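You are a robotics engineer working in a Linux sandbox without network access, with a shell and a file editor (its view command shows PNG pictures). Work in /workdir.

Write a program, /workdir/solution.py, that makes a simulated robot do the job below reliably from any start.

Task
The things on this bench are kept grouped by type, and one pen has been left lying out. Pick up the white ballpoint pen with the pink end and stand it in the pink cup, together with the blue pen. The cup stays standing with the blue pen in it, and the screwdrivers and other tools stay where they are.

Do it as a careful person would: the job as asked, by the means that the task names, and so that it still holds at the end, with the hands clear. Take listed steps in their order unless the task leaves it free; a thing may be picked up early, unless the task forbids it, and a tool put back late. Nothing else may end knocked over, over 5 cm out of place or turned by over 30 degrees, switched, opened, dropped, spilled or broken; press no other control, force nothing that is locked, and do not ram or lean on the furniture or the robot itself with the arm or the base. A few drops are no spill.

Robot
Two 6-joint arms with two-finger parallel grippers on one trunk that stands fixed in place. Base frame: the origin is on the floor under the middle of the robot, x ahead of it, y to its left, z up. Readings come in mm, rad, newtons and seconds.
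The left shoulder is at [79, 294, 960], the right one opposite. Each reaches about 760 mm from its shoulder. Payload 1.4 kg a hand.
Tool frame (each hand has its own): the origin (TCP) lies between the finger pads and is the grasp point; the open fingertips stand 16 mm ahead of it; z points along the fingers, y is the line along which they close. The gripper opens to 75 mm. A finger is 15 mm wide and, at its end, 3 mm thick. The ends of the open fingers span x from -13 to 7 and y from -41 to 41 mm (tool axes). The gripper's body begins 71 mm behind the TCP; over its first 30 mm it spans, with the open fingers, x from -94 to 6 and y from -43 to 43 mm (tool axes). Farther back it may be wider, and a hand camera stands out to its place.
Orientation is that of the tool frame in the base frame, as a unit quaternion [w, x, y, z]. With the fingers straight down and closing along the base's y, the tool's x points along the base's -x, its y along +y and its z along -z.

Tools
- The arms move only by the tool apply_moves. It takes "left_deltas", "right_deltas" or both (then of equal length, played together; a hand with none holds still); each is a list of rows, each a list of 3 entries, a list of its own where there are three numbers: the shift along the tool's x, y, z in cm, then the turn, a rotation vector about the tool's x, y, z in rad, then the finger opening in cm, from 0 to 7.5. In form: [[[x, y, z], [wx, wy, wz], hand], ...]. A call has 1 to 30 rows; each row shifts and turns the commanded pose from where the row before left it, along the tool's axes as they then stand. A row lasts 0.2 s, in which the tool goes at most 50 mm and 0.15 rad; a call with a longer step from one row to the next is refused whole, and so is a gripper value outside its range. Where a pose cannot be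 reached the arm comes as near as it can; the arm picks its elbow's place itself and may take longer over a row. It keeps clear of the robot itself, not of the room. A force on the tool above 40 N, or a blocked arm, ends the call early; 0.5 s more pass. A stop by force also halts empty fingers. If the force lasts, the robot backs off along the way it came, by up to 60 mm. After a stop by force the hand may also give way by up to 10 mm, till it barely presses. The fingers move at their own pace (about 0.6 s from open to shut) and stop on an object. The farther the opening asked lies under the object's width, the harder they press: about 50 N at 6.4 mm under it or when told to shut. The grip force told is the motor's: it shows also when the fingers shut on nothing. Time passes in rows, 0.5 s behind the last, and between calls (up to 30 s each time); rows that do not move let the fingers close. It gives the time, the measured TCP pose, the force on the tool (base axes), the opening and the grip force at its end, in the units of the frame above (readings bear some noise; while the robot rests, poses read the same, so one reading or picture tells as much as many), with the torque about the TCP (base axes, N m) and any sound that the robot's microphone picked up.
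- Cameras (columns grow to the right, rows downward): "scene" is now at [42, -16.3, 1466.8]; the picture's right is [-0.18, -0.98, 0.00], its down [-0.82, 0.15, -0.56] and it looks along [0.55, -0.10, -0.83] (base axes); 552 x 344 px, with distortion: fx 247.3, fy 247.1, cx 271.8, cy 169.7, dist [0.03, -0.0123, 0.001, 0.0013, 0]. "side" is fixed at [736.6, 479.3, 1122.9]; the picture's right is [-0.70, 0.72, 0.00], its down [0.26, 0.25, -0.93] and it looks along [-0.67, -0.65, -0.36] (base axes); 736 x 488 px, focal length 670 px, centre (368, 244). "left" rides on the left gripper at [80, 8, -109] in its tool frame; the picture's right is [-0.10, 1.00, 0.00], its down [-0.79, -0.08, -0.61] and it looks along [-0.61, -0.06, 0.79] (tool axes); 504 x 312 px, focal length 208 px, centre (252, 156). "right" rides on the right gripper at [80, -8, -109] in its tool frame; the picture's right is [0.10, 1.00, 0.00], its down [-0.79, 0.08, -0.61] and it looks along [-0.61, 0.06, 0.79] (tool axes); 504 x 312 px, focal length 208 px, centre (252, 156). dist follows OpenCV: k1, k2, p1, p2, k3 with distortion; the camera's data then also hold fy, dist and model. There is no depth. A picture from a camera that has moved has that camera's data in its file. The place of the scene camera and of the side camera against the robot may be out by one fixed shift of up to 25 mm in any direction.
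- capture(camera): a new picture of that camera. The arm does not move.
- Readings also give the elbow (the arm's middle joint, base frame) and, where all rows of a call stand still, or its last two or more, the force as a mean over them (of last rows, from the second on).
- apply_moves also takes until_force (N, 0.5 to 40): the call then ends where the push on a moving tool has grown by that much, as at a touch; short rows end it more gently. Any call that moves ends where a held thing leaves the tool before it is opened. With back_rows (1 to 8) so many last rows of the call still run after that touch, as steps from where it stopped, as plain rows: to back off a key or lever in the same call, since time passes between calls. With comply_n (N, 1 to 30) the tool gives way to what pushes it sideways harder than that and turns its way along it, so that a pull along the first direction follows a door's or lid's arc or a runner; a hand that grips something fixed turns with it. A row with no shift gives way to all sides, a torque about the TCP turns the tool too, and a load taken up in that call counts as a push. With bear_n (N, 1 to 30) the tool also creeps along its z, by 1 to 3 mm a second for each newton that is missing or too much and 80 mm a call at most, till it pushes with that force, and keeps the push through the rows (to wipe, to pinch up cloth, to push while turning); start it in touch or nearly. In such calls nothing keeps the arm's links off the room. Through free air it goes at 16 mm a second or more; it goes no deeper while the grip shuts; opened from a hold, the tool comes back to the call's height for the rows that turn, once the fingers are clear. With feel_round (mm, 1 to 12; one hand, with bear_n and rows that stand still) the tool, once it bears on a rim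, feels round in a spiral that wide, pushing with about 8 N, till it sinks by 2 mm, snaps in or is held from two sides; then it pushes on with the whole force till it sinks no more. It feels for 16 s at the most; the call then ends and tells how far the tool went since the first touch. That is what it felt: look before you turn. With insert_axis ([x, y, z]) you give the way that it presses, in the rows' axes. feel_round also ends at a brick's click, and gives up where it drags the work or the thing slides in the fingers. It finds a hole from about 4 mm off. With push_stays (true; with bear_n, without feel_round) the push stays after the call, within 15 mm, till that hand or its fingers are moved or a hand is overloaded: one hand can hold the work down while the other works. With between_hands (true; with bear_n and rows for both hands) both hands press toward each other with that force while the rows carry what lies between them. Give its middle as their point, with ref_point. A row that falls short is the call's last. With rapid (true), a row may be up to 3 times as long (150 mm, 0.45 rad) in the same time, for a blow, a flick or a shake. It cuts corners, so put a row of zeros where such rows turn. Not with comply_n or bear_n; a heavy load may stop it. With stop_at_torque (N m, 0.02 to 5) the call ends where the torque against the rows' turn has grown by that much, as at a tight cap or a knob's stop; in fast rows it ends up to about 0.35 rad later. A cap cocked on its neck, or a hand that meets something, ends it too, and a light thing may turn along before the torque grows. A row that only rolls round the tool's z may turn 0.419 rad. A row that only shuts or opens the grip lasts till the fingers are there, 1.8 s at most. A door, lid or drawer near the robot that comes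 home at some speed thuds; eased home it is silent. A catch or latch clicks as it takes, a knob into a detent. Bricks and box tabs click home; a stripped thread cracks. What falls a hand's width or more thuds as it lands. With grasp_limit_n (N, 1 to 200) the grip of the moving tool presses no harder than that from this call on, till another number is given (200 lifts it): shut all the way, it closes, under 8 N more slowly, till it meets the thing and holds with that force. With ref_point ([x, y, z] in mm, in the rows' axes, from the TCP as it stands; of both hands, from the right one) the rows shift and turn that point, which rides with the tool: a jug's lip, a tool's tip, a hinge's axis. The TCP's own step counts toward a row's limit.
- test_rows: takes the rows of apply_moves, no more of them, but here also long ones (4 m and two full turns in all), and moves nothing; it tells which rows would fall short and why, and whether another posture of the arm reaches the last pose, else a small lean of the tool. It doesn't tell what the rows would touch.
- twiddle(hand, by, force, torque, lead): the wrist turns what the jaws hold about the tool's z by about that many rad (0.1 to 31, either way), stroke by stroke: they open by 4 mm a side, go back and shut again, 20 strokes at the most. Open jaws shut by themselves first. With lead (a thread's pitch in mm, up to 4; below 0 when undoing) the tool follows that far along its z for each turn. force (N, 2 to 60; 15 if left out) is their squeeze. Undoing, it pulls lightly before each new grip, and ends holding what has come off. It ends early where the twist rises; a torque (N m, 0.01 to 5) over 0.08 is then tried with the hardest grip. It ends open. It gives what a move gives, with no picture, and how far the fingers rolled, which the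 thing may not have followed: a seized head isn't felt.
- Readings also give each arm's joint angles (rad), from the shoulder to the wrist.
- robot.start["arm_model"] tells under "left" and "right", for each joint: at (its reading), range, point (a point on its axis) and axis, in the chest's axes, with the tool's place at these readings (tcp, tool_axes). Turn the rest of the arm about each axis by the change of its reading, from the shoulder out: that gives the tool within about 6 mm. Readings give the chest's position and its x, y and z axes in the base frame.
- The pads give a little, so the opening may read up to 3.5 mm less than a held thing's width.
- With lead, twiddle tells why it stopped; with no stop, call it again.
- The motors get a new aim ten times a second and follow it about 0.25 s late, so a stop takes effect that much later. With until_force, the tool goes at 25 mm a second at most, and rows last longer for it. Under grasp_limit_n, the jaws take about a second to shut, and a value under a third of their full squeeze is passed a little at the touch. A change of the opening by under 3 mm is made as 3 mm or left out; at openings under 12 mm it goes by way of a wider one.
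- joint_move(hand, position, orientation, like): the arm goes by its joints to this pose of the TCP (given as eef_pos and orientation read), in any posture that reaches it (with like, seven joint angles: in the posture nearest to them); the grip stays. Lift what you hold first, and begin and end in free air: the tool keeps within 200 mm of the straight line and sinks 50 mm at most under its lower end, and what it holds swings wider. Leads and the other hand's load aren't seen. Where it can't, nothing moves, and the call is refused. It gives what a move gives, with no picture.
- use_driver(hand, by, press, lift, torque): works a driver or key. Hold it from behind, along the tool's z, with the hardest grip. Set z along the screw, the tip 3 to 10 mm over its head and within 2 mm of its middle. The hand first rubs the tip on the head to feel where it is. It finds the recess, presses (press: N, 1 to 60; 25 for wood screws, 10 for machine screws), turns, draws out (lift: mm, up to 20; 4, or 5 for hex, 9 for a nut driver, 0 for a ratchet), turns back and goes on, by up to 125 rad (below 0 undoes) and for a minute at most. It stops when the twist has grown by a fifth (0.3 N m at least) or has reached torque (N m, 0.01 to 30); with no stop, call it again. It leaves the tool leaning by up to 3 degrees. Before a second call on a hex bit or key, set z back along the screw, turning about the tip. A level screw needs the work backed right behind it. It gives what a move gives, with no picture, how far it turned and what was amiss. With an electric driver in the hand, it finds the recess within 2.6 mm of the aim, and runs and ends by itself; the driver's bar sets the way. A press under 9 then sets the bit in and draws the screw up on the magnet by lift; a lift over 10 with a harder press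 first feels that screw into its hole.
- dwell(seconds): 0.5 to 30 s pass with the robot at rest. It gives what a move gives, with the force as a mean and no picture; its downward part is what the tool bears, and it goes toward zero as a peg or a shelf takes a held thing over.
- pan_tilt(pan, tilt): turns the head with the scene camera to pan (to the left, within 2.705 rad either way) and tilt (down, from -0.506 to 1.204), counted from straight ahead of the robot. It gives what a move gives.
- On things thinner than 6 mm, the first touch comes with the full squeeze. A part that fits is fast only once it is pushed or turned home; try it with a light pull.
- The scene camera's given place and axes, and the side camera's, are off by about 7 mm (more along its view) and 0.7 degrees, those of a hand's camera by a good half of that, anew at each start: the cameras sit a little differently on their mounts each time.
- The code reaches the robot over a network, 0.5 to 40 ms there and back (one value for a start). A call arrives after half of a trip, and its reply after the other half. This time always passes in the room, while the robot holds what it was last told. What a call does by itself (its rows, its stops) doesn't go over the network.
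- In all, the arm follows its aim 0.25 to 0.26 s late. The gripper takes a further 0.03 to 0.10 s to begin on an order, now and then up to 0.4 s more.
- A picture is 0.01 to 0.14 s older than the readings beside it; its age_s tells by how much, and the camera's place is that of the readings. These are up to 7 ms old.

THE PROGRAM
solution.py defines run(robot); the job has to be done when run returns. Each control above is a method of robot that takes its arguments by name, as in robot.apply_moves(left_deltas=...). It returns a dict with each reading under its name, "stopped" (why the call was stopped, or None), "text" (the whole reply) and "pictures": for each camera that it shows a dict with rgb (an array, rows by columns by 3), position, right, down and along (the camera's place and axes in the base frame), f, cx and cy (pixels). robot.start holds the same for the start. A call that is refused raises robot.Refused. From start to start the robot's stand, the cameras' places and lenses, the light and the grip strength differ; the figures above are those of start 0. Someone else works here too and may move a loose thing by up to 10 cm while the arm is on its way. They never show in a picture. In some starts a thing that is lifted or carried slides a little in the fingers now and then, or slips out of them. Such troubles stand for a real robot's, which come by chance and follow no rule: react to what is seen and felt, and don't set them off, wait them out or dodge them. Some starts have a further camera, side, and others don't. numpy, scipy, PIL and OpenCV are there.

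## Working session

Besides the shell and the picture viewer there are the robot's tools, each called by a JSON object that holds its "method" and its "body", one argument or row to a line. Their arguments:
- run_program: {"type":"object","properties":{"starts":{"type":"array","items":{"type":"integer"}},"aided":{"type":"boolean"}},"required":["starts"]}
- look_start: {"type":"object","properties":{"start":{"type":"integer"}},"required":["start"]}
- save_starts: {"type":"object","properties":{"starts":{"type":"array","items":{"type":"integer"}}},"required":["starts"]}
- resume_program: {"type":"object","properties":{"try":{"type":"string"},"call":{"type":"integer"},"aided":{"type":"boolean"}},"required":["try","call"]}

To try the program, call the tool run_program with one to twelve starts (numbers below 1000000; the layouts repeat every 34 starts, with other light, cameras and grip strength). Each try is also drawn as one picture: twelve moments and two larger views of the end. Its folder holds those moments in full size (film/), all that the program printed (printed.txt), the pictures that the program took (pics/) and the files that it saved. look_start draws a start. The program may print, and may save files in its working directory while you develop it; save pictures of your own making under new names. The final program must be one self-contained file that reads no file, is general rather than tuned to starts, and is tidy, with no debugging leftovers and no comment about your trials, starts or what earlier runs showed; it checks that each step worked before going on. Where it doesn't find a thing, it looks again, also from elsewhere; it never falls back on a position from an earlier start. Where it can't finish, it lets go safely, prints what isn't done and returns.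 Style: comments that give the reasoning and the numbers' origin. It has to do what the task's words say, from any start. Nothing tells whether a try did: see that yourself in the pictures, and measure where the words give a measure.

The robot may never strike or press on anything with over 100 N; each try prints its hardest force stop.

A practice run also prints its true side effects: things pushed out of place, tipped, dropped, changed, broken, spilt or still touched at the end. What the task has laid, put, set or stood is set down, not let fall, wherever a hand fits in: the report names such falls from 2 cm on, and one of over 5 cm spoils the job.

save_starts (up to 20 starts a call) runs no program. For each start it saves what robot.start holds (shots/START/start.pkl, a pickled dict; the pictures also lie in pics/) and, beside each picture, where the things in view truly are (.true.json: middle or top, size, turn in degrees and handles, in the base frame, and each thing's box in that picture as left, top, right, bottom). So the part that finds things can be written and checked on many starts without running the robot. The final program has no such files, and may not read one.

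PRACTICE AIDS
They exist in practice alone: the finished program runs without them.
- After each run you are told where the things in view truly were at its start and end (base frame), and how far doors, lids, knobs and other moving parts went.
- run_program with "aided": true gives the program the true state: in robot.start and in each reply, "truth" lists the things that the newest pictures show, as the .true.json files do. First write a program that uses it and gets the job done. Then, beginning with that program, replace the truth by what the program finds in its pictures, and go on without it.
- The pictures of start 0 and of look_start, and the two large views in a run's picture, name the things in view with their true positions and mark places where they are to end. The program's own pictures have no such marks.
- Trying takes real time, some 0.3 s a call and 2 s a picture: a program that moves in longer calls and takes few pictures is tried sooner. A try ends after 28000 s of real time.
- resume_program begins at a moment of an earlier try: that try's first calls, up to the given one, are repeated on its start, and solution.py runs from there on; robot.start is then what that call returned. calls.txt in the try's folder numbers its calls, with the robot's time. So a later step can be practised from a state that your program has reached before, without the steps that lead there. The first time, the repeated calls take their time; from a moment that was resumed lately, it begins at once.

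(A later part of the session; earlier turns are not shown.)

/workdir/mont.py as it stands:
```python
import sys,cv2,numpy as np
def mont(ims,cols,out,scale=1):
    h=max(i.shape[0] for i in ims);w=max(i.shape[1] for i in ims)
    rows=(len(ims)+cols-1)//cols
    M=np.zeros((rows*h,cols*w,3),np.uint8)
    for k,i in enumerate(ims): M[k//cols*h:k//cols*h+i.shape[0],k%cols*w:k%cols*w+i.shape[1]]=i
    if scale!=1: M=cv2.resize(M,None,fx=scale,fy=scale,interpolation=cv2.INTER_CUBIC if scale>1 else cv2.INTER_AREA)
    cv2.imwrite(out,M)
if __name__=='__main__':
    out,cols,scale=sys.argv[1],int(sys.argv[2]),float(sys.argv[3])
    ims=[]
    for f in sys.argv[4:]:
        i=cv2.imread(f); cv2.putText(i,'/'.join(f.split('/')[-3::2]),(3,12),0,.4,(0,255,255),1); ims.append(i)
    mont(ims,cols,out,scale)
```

View /workdir/v/a.png

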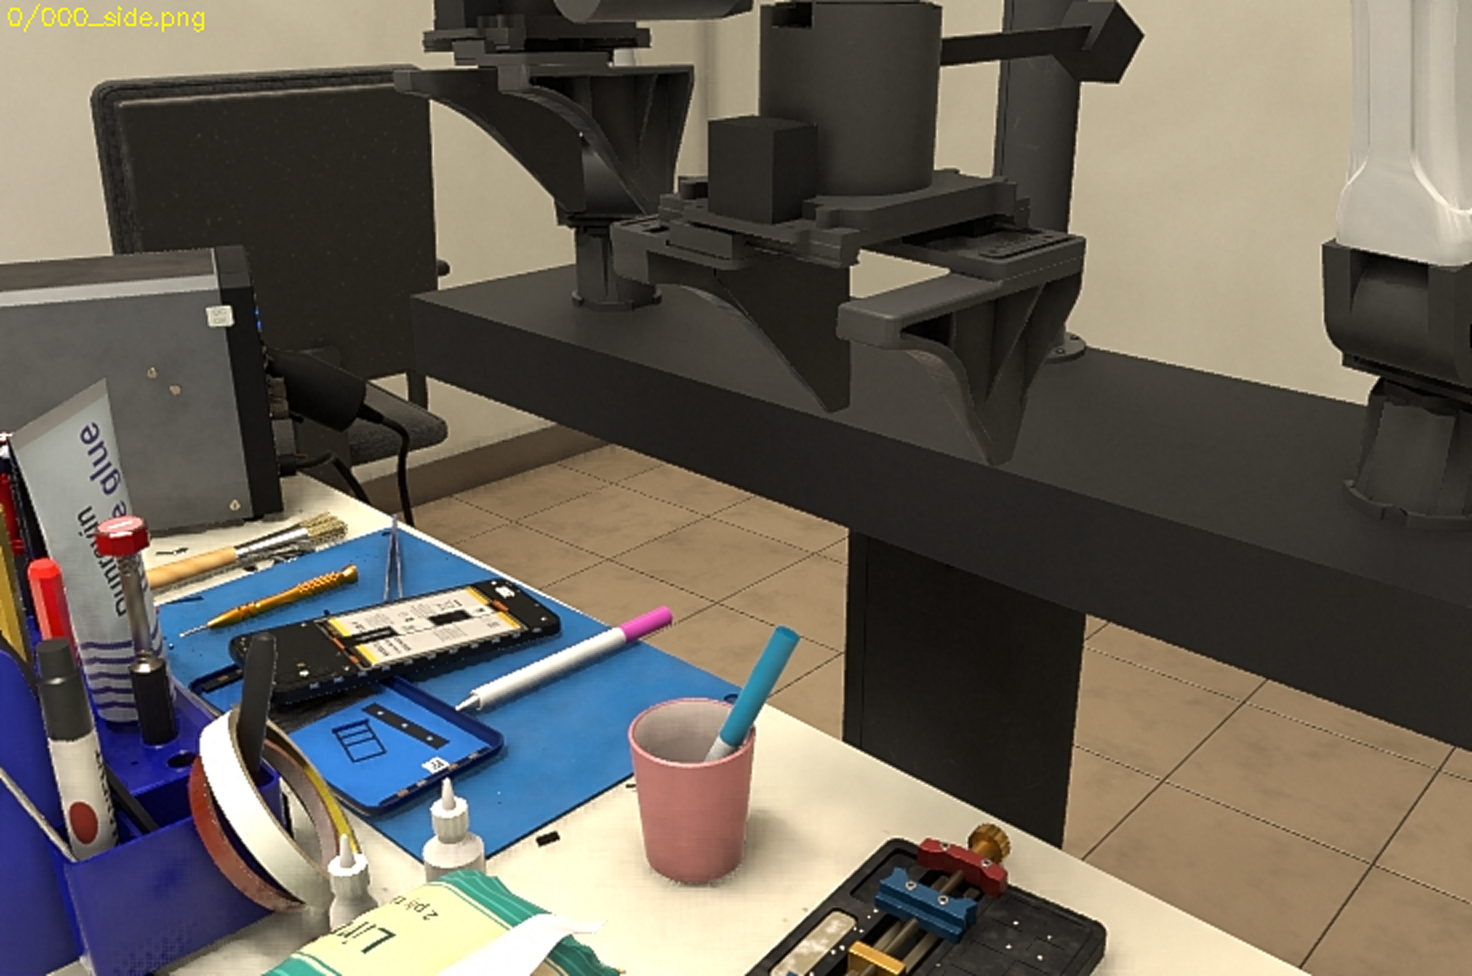

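View /workdir/v/b.png

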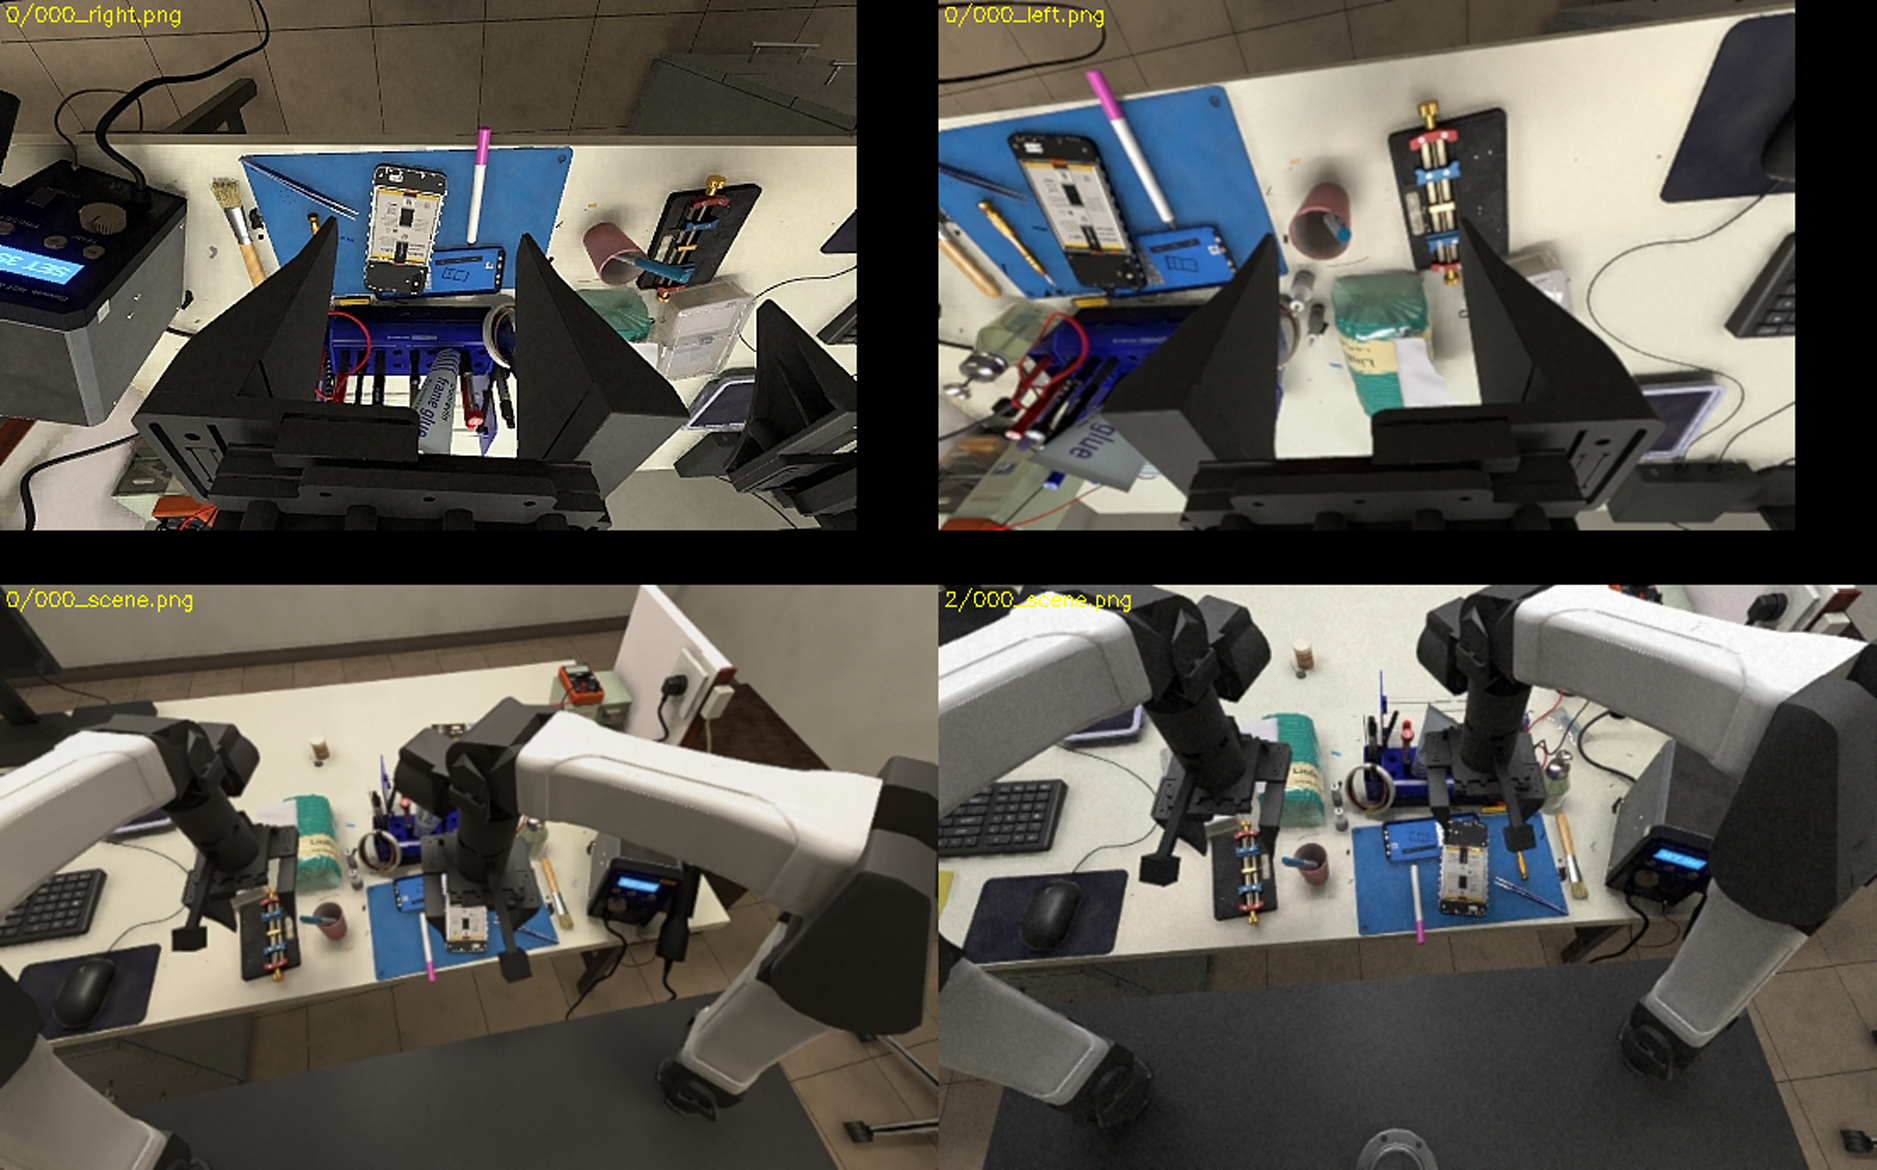

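View /workdir/v/c.png

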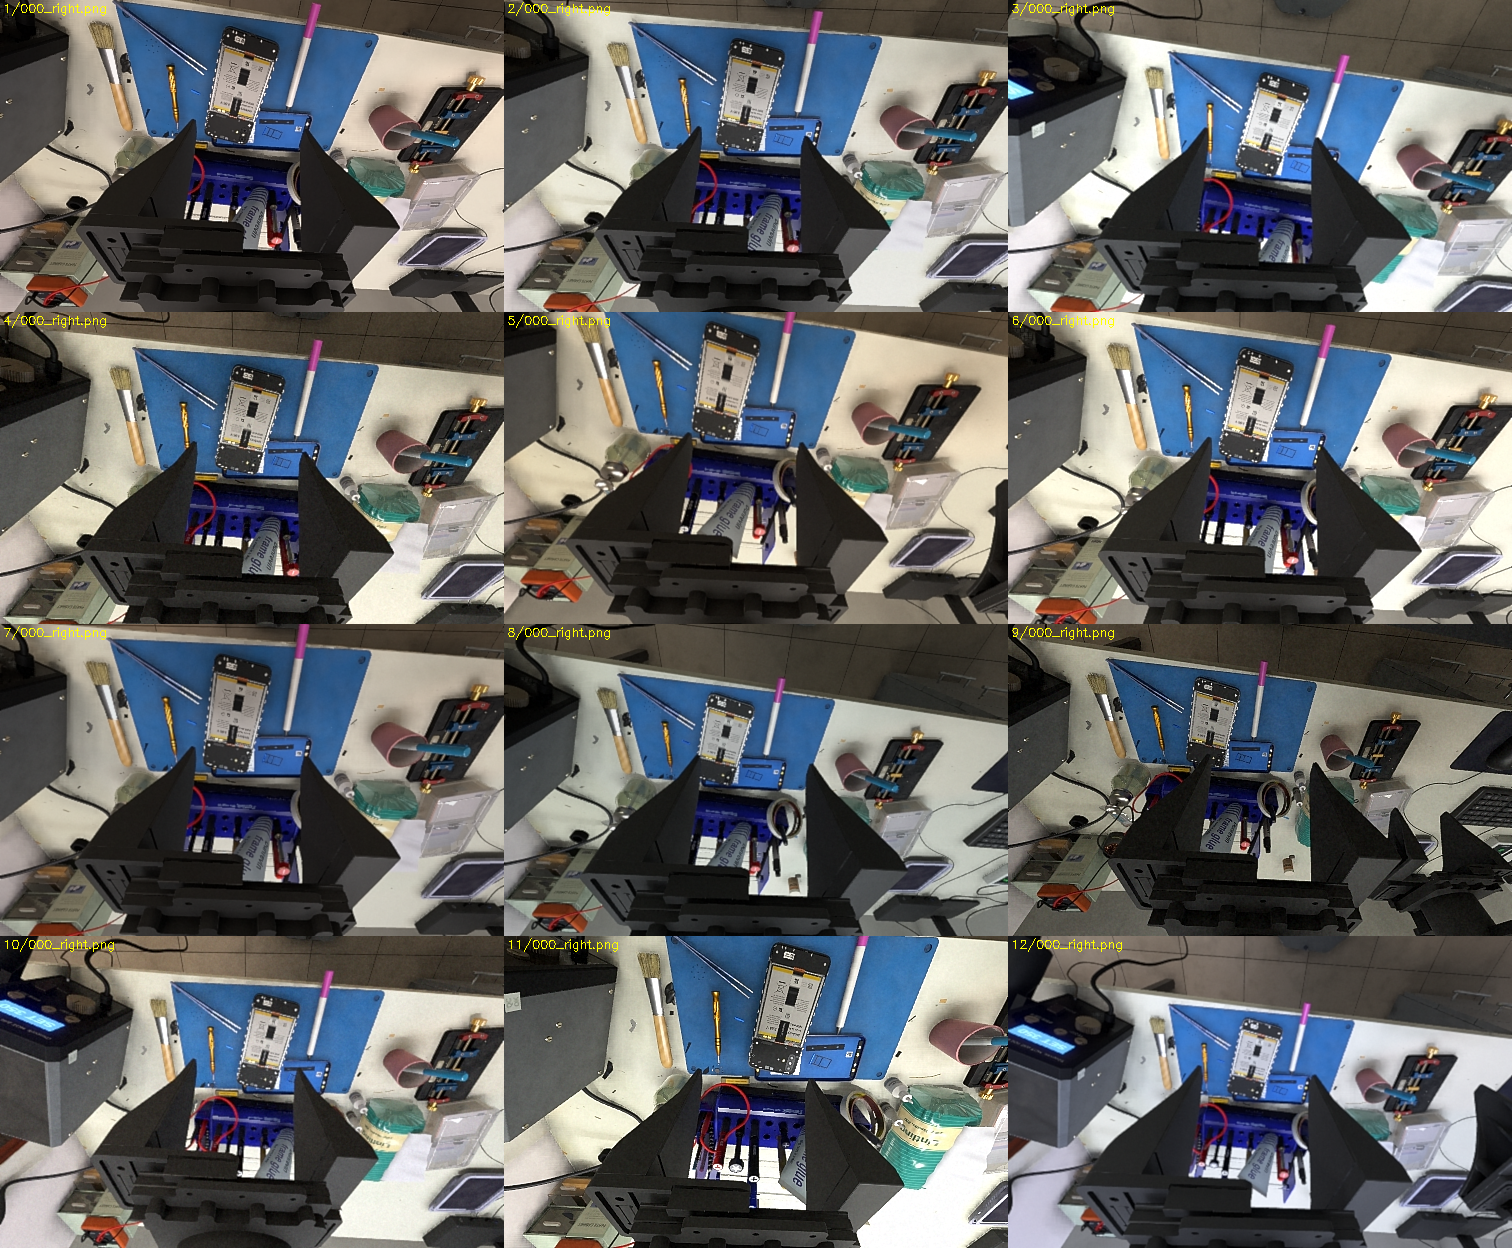

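```bash
cd /workdir; cat > solution.py <<'E'
import numpy as np, pickle
from scipy.spatial.transform import Rotation as Rot
def pose(r,h):
    q=r[h+'_orientation']; return np.array(r[h+'_eef_pos'],float), Rot.from_quat([q[1],q[2],q[3],q[0]]).as_matrix()
def rows(p0,R0,p1,R1,op,step=25,turn=.1):
    rv=Rot.from_matrix(R0.T@R1).as_rotvec()
    n=int(max(1,np.ceil(np.linalg.norm(p1-p0)/step),np.ceil(np.linalg.norm(rv)/turn)))
    out=[];R=R0
    for i in range(n):
        out.append([list(R.T@(p1-p0)/n/10),list(rv/n),op/10]); R=R@Rot.from_rotvec(rv/n).as_matrix()
    return out
D=np.diag([-1.,1,-1])
def run(robot):
    log=[]
    r=robot.start
    print([k for k in r])
    h='right'
    p,R=pose(r,h)
    def show(tag,r):
        q,Q=pose(r,h)
        print(tag,'t',r['time'],'cmd',p.round(1),'err',(q-p).round(1),'rot',np.degrees(Rot.from_matrix(Q@R.T).as_rotvec()).round(2),'F',r[h+'_ft_force'],'op',r[h+'_opening'],r['stopped'],list(r['pictures']),r[h+'_joint angles'])
    for i in range(3):
        r=robot.apply_moves(right_deltas=[[[0,0,0],[0,0,0],7.5]]); show('zero',r)
    print(r['text'])
    def go(p1,R1,op=75,pic=True):
        nonlocal p,R
        r=robot.apply_moves(right_deltas=rows(p,R,np.array(p1,float),R1,op)); p,R=np.array(p1,float),R1; show('go',r)
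        if pic:
            c=robot.capture(camera='right'); show('cap',c); log.append(c)
        return r
    go([300,-57,950],D)
    go([300,-57,900],D)
    go([300,-57,850],D)
    for i in range(6): go(p+[0,2,0],D,pic=False)
    for i in range(6): go(p+[0,-2,0],D,pic=False)
    for i in range(6): go(p+[0,0,-2],D,pic=False)
    for i in range(6): go(p+[0,0,2],D,pic=False)
    Ry=lambda a:Rot.from_euler('y',a,degrees=True).as_matrix()
    Rz=lambda a:Rot.from_euler('z',a,degrees=True).as_matrix()
    go([290,-57,850],Ry(-30)@D)
    go([290,-57,810],Ry(-30)@D,40)
    log.append(robot.capture(camera='side'))
    go([290,-57,810],Ry(-30)@D,11)
    go([290,-57,900],Ry(-30)@D,11)
    go([330,20,920],Rz(-70)@Ry(45)@D,11)
    log.append(robot.capture(camera='side'))
    log.append(robot.capture(camera='scene'))
    pickle.dump(log,open('log.pkl','wb'))
E
```

```text
(no output)
```

{"method": "run_program", "body": {
  "starts": [2],
  "aided": true
}}

```text
start 2: the program crashed; ended at 4 s after 5 calls; force stops 0; side effects: none; picture: runs/003_start2/film.png
truly, at the start (base frame, mm): ballpoint pen middle [301.0, -57.0, 768.0], turned -90.0 degrees; cup top [360.0, 100.0, 764.0], turned -90.0 degrees; gel pen middle [354.0, 113.0, 815.0], turned -96.0 degrees; ribbon cable middle [339.0, -133.0, 774.0], turned -99.0 degrees; phone battery middle [344.0, -136.0, 773.0], turned -99.0 degrees; speaker module middle [282.0, -126.0, 771.0], turned -99.0 degrees; opened phone middle [351.0, -137.0, 772.0], turned -99.0 degrees; repair mat middle [351.0, -124.0, 761.0], turned -88.0 degrees; board cover middle [406.0, -146.0, 779.0], turned -99.0 degrees; pen cup middle [360.0, 100.0, 790.0], turned -90.0 degrees; near clamp screw middle [286.0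, 193.0, 772.0], turned to -0.0 degrees (shut -3240.0, open 3240.0); near holder jaw middle [334.0, 200.0, 776.0], slid to 0.0 (shut -18.0, open 18.0); glue tube middle [503.0, -105.0, 867.0], turned -90.0 degrees; phone back cover middle [412.0, -94.0, 767.0], turned -87.0 degrees; cross screwdriver middle [503.0, -168.0, 849.0], turned -90.0 degrees; precision screwdriver middle [376.0, -231.0, 768.0], turned -90.0 degrees
truly, at the end (base frame, mm): ballpoint pen middle [301.0, -57.0, 768.0], turned -90.0 degrees; cup top [360.0, 100.0, 764.0], turned -90.0 degrees; gel pen middle [354.0, 113.0, 815.0], turned -96.0 degrees; speaker module middle [282.0, -126.0, 771.0], turned -99.0 degrees; ribbon cable middle [339.0, -133.0, 774.0], turned -99.0 degrees; phone battery middle [344.0, -136.0, 773.0], turned -99.0 degrees; opened phone middle [351.0, -137.0, 772.0], turned -99.0 degrees; repair mat middle [351.0, -124.0, 761.0], turned -88.0 degrees; pen cup middle [360.0, 100.0, 790.0], turned -90.0 degrees; near clamp screw middle [286.0, 193.0, 772.0], turned to -0.0 degrees (shut -3240.0, open 3240.0); near holder jaw middle [334.0, 200.0, 776.0], slid to 0.0 (shut -18.0, open 18.0); board cover middle [406.0, -146.0, 779.0], turned -99.0 degrees; sim tray middle [415.0, -71.0, 765.0], turned -104.0 degrees; phone back cover middle [412.0, -94.0, 767.0], turned -87.0 degrees; glue tube middle [503.0, -105.0, 867.0], turned -90.0 degrees; flat screwdriver middle [509.0, -57.0, 845.0], turned -90.0 degrees
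truly, parts that move: near clamp screw turns from -3240 (shut) to 3240 (open) degrees: -0 at the start, -0 to -0 on the way, -0 at the end; near holder jaw slides from -18 (shut) to 18 (open) mm: 0 at the start, 0 to 0 on the way, 0 at the end
ght_orientation', 'right_ft_force', 'right_wrist_torque', 'right_opening', 'right_gripper_force', 'right_joint angles', 'right_elbow', 'chest position', 'chest axes', 'head pan, tilt', 'truth', 'pictures', 'arm_model']
zero t 0.8 cmd [ 309.7 -121.7  955.8] err [0.1 0.1 0. ] rot [0. 0. 0.] F [0.3, -0.2, -0.8] op 75.0 None [] [0.541, 0.271, 0.0, 1.614, 1.251, 1.562, 0.538]
zero t 1.5 cmd [ 309.7 -121.7  955.8] err [0.1 0.  0. ] rot [0. 0. 0.] F [-0.3, 0.1, -0.7] op 75.0 None [] [0.541, 0.271, 0.0, 1.614, 1.251, 1.562, 0.538]
zero t 2.2 cmd [ 309.7 -121.7  955.8] err [0.1 0.  0. ] rot [0. 0. 0.] F [0.6, -0.7, 0.7] op 75.0 None [] [0.541, 0.271, 0.0, 1.614, 1.251, 1.562, 0.538]
time: 2.2
left_eef_pos: [295.7, 155.0, 977.6]
left_orientation: [0.0, 0.0, 1.0, -0.003]
left_ft_force: [-0.1, -0.3, 0.6]
left_mean force: [0.15, 0.03, -0.05]
left_wrist_torque: [0.02, 0.02, -0.05]
left_opening: 75.0
left_gripper_force: 0.1
left_joint angles: [0.475, 0.161, 0.0, 1.662, 1.318, 1.566, 0.476]
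left_elbow: [115.0, 271.0, 1221.0]
right_eef_pos: [309.8, -121.7, 955.8]
right_orientation: [0.0, -0.002, 1.0, 0.005]
right_ft_force: [0.6, -0.7, 0.7]
right_mean force: [-0.19, -0.13, -0.24]
right_wrist_torque: [0.01, -0.04, 0.02]
right_opening: 75.0
right_gripper_force: 0.1
right_joint angles: [0.541, 0.271, 0.0, 1.614, 1.251, 1.562, 0.538]
right_elbow: [137.9, -253.0, 1214.0]
right joints allow a turn about the tool's z of: [1.571, -2.793]
chest position: [0.2, 0.2, 959.9]
chest axes: [[1.0, 0.0, 0.0], [0.0, 1.0, 0.0], [0.0, 0.0, 1.0]]
head pan, tilt: [-0.084, 1.133]
go t 3.5 cmd [300. -57. 950.] err [-0.9 -0.7  1. ] rot [ 0.57 -0.11  0.34] F [-5.1, -5.8, -2.1] op 75.0 None [] [0.705, 0.384, 0.0, 1.48, 1.269, 1.564, 0.7]
Traceback (most recent call last):
  File "solution.py", line 31, in run
    go([300,-57,950],D)
    ~~^^^^^^^^^^^^^^^^^
  File "solution.py", line 29, in go
    c=robot.capture(camera='right'); show('cap',c); log.append(c)
                                     ~~~~^^^^^^^^^
  File "solution.py", line 20, in show
    q,Q=pose(r,h)
        ~~~~^^^^^
  File "solution.py", line 4, in pose
    q=r[h+'_orientation']; return np.array(r[h+'_eef_pos'],float), Rot.from_quat([q[1],q[2],q[3],q[0]]).as_matrix()
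      ~^^^^^^^^^^^^^^^^^^
KeyError: 'right_orientation'
```

```bash
cd /workdir; python3 - <<'E'
s=open('solution.py').read()
s=s.replace("c=robot.capture(camera='right'); show('cap',c); log.append(c)","c=robot.capture(camera='right'); print(list(c),c['text']); c['r']=r; log.append(c)")
s=s.replace("    print(r['text'])\n","")
open('solution.py','w').write(s)
E
```

```text
(no output)
```

{"method": "run_program", "body": {
  "starts": [2],
  "aided": true
}}

```text
start 2: the program ran to its end; ended at 33 s after 46 calls; force stops 0; side effects: none; picture: runs/004_start2/film.png
truly, at the start (base frame, mm): ballpoint pen middle [301.0, -57.0, 768.0], turned -90.0 degrees; cup top [360.0, 100.0, 764.0], turned -90.0 degrees; gel pen middle [354.0, 113.0, 815.0], turned -96.0 degrees; ribbon cable middle [339.0, -133.0, 774.0], turned -99.0 degrees; phone battery middle [344.0, -136.0, 773.0], turned -99.0 degrees; speaker module middle [282.0, -126.0, 771.0], turned -99.0 degrees; opened phone middle [351.0, -137.0, 772.0], turned -99.0 degrees; repair mat middle [351.0, -124.0, 761.0], turned -88.0 degrees; board cover middle [406.0, -146.0, 779.0], turned -99.0 degrees; pen cup middle [360.0, 100.0, 790.0], turned -90.0 degrees; near clamp screw middle [286.0, 193.0, 772.0], turned to -0.0 degrees (shut -3240.0, open 3240.0); near holder jaw middle [334.0, 200.0, 776.0], slid to 0.0 (shut -18.0, open 18.0); glue tube middle [503.0, -105.0, 867.0], turned -90.0 degrees; phone back cover middle [412.0, -94.0, 767.0], turned -87.0 degrees; cross screwdriver middle [503.0, -168.0, 849.0], turned -90.0 degrees; precision screwdriver middle [376.0, -231.0, 768.0], turned -90.0 degrees
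truly, at the end (base frame, mm): ballpoint pen middle [301.0, -57.0, 768.0], turned -90.0 degrees; cup top [360.0, 100.0, 764.0], turned -90.0 degrees; gel pen middle [354.0, 113.0, 815.0], turned -96.0 degrees; pen cup middle [360.0, 100.0, 790.0], turned -90.0 degrees; dropper cap middle [448.0, 57.0, 809.0], turned -90.0 degrees; tape scrap middle [319.0, 77.0, 760.0], turned -90.0 degrees; foam scrap middle [397.0, 48.0, 761.0], turned -90.0 degrees; pry tool middle [498.0, -3.0, 820.0], turned -84.0 degrees; glue remover bottle middle [448.0, 57.0, 779.0], turned -90.0 degrees; double-sided tape roll middle [489.0, 6.0, 803.0], turned -114.0 degrees; sim tray middle [415.0, -71.0, 765.0], turned -104.0 degrees; flat screwdriver middle [509.0, -57.0, 845.0], turned -90.0 degrees; amber tape roll middle [497.0, 7.0, 801.0], turned -124.0 degrees; dropper cap middle [495.0, 63.0, 811.0], turned -90.0 degrees; phone back cover middle [412.0, -94.0, 767.0], turned -87.0 degrees; near clamp screw middle [286.0, 193.0, 772.0], turned to -0.0 degrees (shut -3240.0, open 3240.0)
truly, parts that move: near clamp screw turns from -3240 (shut) to 3240 (open) degrees: -0 at the start, -0 to -0 on the way, -0 at the end; near holder jaw slides from -18 (shut) to 18 (open) mm: 0 at the start, 0 to 0 on the way, 0 at the end; leg of the blue tweezers turns from 0 (shut) to 4 (open) degrees: -0 at the start, -0 to -0 on the way, -0 at the end
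1.751, 0.89, 1.564, 0.716]
go t 17.2 cmd [300. -57. 842.] err [-1.5  1.8  0.7] rot [ 0.23  0.34 -0.34] F [-2.9, -1.3, 0.7] op 75.0 None [] [0.71, 0.501, 0.0, 1.758, 0.885, 1.564, 0.716]
go t 18.0 cmd [300. -57. 840.] err [-0.5  2.6  2.3] rot [ 0.46  0.11 -0.34] F [0.7, 1.3, 1.5] op 75.0 None [] [0.71, 0.501, 0.0, 1.758, 0.88, 1.564, 0.714]
go t 18.7 cmd [300. -57. 838.] err [0.7 3.1 3.8] rot [ 0.57 -0.23 -0.34] F [0.1, 1.0, 0.6] op 75.0 None [] [0.709, 0.501, 0.0, 1.759, 0.873, 1.564, 0.714]
go t 19.5 cmd [300. -57. 840.] err [0.  2.7 1.7] rot [ 0.46  0.   -0.34] F [0.5, 1.5, 1.1] op 75.0 None [] [0.71, 0.499, 0.0, 1.761, 0.874, 1.564, 0.716]
go t 20.2 cmd [300. -57. 842.] err [-0.4  2.3 -0.2] rot [ 0.46  0.11 -0.34] F [0.2, 0.0, 0.4] op 75.0 None [] [0.71, 0.499, 0.0, 1.761, 0.876, 1.564, 0.714]
go t 20.9 cmd [300. -57. 844.] err [-1.5  1.3 -1.8] rot [ 0.23  0.34 -0.34] F [0.2, 0.9, -1.5] op 75.0 None [] [0.71, 0.499, 0.0, 1.761, 0.883, 1.564, 0.714]
go t 21.7 cmd [300. -57. 846.] err [-2.4  0.4 -3.3] rot [ 0.    0.46 -0.34] F [1.6, 2.1, -1.6] op 75.0 None [] [0.71, 0.499, 0.0, 1.761, 0.888, 1.564, 0.714]
go t 22.4 cmd [300. -57. 848.] err [-2.6 -0.4 -4.6] rot [-0.11  0.69 -0.34] F [1.6, 1.9, -2.5] op 75.0 None [] [0.709, 0.499, 0.0, 1.758, 0.894, 1.564, 0.714]
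go t 23.1 cmd [300. -57. 850.] err [-3.6 -1.1 -5.8] rot [-0.34  0.92 -0.34] F [-2.7, -2.4, -1.7] op 75.0 None [] [0.709, 0.497, 0.0, 1.758, 0.902, 1.564, 0.714]
go t 24.9 cmd [290. -57. 850.] err [-0.1 -0.5 -1.7] rot [-0.17  0.71  0.19] F [3.7, 3.6, 0.1] op 75.0 None [] [0.916, 0.187, 0.0, 2.187, 0.44, 1.969, 0.843]
['stopped', 'text', 'taken', 'truth', 'pictures'] taken
go t 25.8 cmd [290. -57. 810.] err [0.8 2.4 7.9] rot [0.58 0.2  0.04] F [-0.2, -0.1, 2.9] op 40.0 None [] [0.918, 0.26, 0.0, 2.244, 0.293, 1.97, 0.85]
['stopped', 'text', 'taken', 'truth', 'pictures'] taken
go t 26.9 cmd [290. -57. 810.] err [0.3 1.5 6.3] rot [0.58 0.2  0.04] F [-0.4, 0.7, 1.9] op 11.0 None [] [0.918, 0.262, 0.0, 2.251, 0.286, 1.97, 0.85]
['stopped', 'text', 'taken', 'truth', 'pictures'] taken
go t 28.3 cmd [290. -57. 900.] err [-1.8 -2.4 -1.3] rot [-0.25  0.82  0.05] F [-0.2, -0.4, -2.7] op 11.0 None [] [0.916, 0.093, 0.0, 2.073, 0.651, 1.97, 0.846]
['stopped', 'text', 'taken', 'truth', 'pictures'] taken
go t 32.5 cmd [330.  20. 920.] err [0.3 0.8 7.4] rot [ 0.07 -1.29  0.36] F [-0.1, -1.0, 1.4] op 11.0 None [] [0.515, 0.426, 0.0, 1.847, 0.693, 0.808, 1.792]
['stopped', 'text', 'taken', 'truth', 'pictures'] taken
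```

```bash
cd /workdir; ls runs/004_start2 runs/004_start2/pics; grep '^go' runs/004_start2/printed.txt | cut -c1-150 | head -19; python3 mont.py v/a.png 3 1.2 runs/004_start2/pics/*right.png runs/004_start2/pics/*scene.png; python3 mont.py v/b.png 2 1 $(ls runs/004_start2/pics/*side.png | tail -2)
```

```text
runs/004_start2:
calls.txt
film
film.png
log.pkl
pics
printed.txt
solution.py

runs/004_start2/pics:
000_left.json
000_left.png
000_right.json
000_right.png
000_scene.json
000_scene.png
000_side.json
000_side.png
005_right.json
005_right.png
007_right.json
007_right.png
010_right.json
010_right.png
039_right.json
039_right.png
041_right.json
041_right.png
042_side.json
042_side.png
045_right.json
045_right.png
047_right.json
047_right.png
050_right.json
050_right.png
051_side.json
051_side.png
052_scene.json
052_scene.png
go t 3.5 cmd [300. -57. 950.] err [-0.9 -0.7  1. ] rot [ 0.57 -0.11  0.34] F [-5.1, -5.8, -2.1] op 75.0 None [] [0.705, 0.384, 0.0, 1.48, 1.269, 1.564
go t 4.4 cmd [300. -57. 900.] err [1.4 1.2 4. ] rot [ 0.8  -0.34 -0.11] F [0.9, 0.8, 2.0] op 75.0 None [] [0.705, 0.417, 0.0, 1.621, 1.091, 1.564, 0.7
go t 5.4 cmd [300. -57. 850.] err [1.5 1.4 4.4] rot [ 0.8  -0.34 -0.23] F [0.7, 0.8, 1.0] op 75.0 None [] [0.705, 0.475, 0.0, 1.744, 0.909, 1.564, 0.7
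go t 6.2 cmd [300. -55. 850.] err [ 0.4 -0.2  3.4] rot [ 0.69 -0.23 -0.11] F [-1.2, -1.5, 0.2] op 75.0 None [] [0.709, 0.478, 0.0, 1.744, 0.909, 1.564
go t 6.9 cmd [300. -53. 850.] err [-0.6 -2.4  1.1] rot [ 0.34  0.11 -0.11] F [-2.4, -1.8, 0.1] op 75.0 None [] [0.709, 0.485, 0.0, 1.744, 0.909, 1.564
go t 7.7 cmd [300. -51. 850.] err [-0.3 -1.9  1.5] rot [ 0.46  0.   -0.11] F [-3.1, -3.4, -0.7] op 75.0 None [] [0.714, 0.489, 0.0, 1.735, 0.913, 1.56
go t 8.4 cmd [300. -49. 850.] err [-0.3 -1.4  1.4] rot [ 0.57  0.   -0.11] F [-3.0, -3.2, -0.3] op 75.0 None [] [0.719, 0.494, 0.0, 1.73, 0.913, 1.564
go t 9.2 cmd [300. -47. 850.] err [-0.4 -1.1  0.9] rot [ 0.57  0.   -0.11] F [-3.2, -3.5, -1.1] op 75.0 None [] [0.723, 0.499, 0.0, 1.723, 0.913, 1.56
go t 9.9 cmd [300. -45. 850.] err [-0.4 -0.6  1.5] rot [ 0.57 -0.11 -0.11] F [-3.8, -3.5, 1.0] op 75.0 None [] [0.728, 0.503, 0.0, 1.714, 0.918, 1.564
go t 10.6 cmd [300. -47. 850.] err [0.1 1.  1.5] rot [ 0.57 -0.11 -0.11] F [-1.1, -0.5, -1.2] op 75.0 None [] [0.726, 0.503, 0.0, 1.714, 0.916, 1.564,
go t 11.4 cmd [300. -49. 850.] err [0.6 2.1 1.5] rot [ 0.57 -0.11 -0.23] F [1.1, 0.9, 0.2] op 75.0 None [] [0.724, 0.503, 0.0, 1.714, 0.916, 1.564, 0.
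go t 12.1 cmd [300. -51. 850.] err [0.5 2.7 1. ] rot [ 0.46  0.11 -0.34] F [3.7, 3.5, 0.0] op 75.0 None [] [0.721, 0.501, 0.0, 1.719, 0.916, 1.564, 0.
go t 12.8 cmd [300. -53. 850.] err [-1.7  1.7 -1.3] rot [ 0.11  0.46 -0.34] F [2.8, 2.9, -0.9] op 75.0 None [] [0.719, 0.501, 0.0, 1.73, 0.915, 1.564,
go t 13.6 cmd [300. -55. 850.] err [-1.   2.3 -1.7] rot [ 0.11  0.46 -0.34] F [1.8, 1.2, 0.2] op 75.0 None [] [0.716, 0.501, 0.0, 1.731, 0.915, 1.564,
go t 14.3 cmd [300. -57. 850.] err [-1.6  1.8 -2.5] rot [-0.11  0.69 -0.23] F [2.8, 3.6, -0.2] op 75.0 None [] [0.71, 0.499, 0.0, 1.738, 0.915, 1.564,
go t 15.0 cmd [300. -57. 848.] err [-2.1  1.1 -2.3] rot [-0.11  0.69 -0.23] F [2.2, 3.5, -0.4] op 75.0 None [] [0.71, 0.499, 0.0, 1.747, 0.906, 1.564,
go t 15.8 cmd [300. -57. 846.] err [-1.5  1.8 -1.3] rot [ 0.11  0.46 -0.34] F [0.8, 0.3, 0.8] op 75.0 None [] [0.71, 0.499, 0.0, 1.749, 0.897, 1.564, 
go t 16.5 cmd [300. -57. 844.] err [-0.6  2.5  0.2] rot [ 0.34  0.23 -0.34] F [0.8, 1.8, 0.6] op 75.0 None [] [0.71, 0.499, 0.0, 1.751, 0.89, 1.564, 0
go t 17.2 cmd [300. -57. 842.] err [-1.5  1.8  0.7] rot [ 0.23  0.34 -0.34] F [-2.9, -1.3, 0.7] op 75.0 None [] [0.71, 0.501, 0.0, 1.758, 0.885, 1.564
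```

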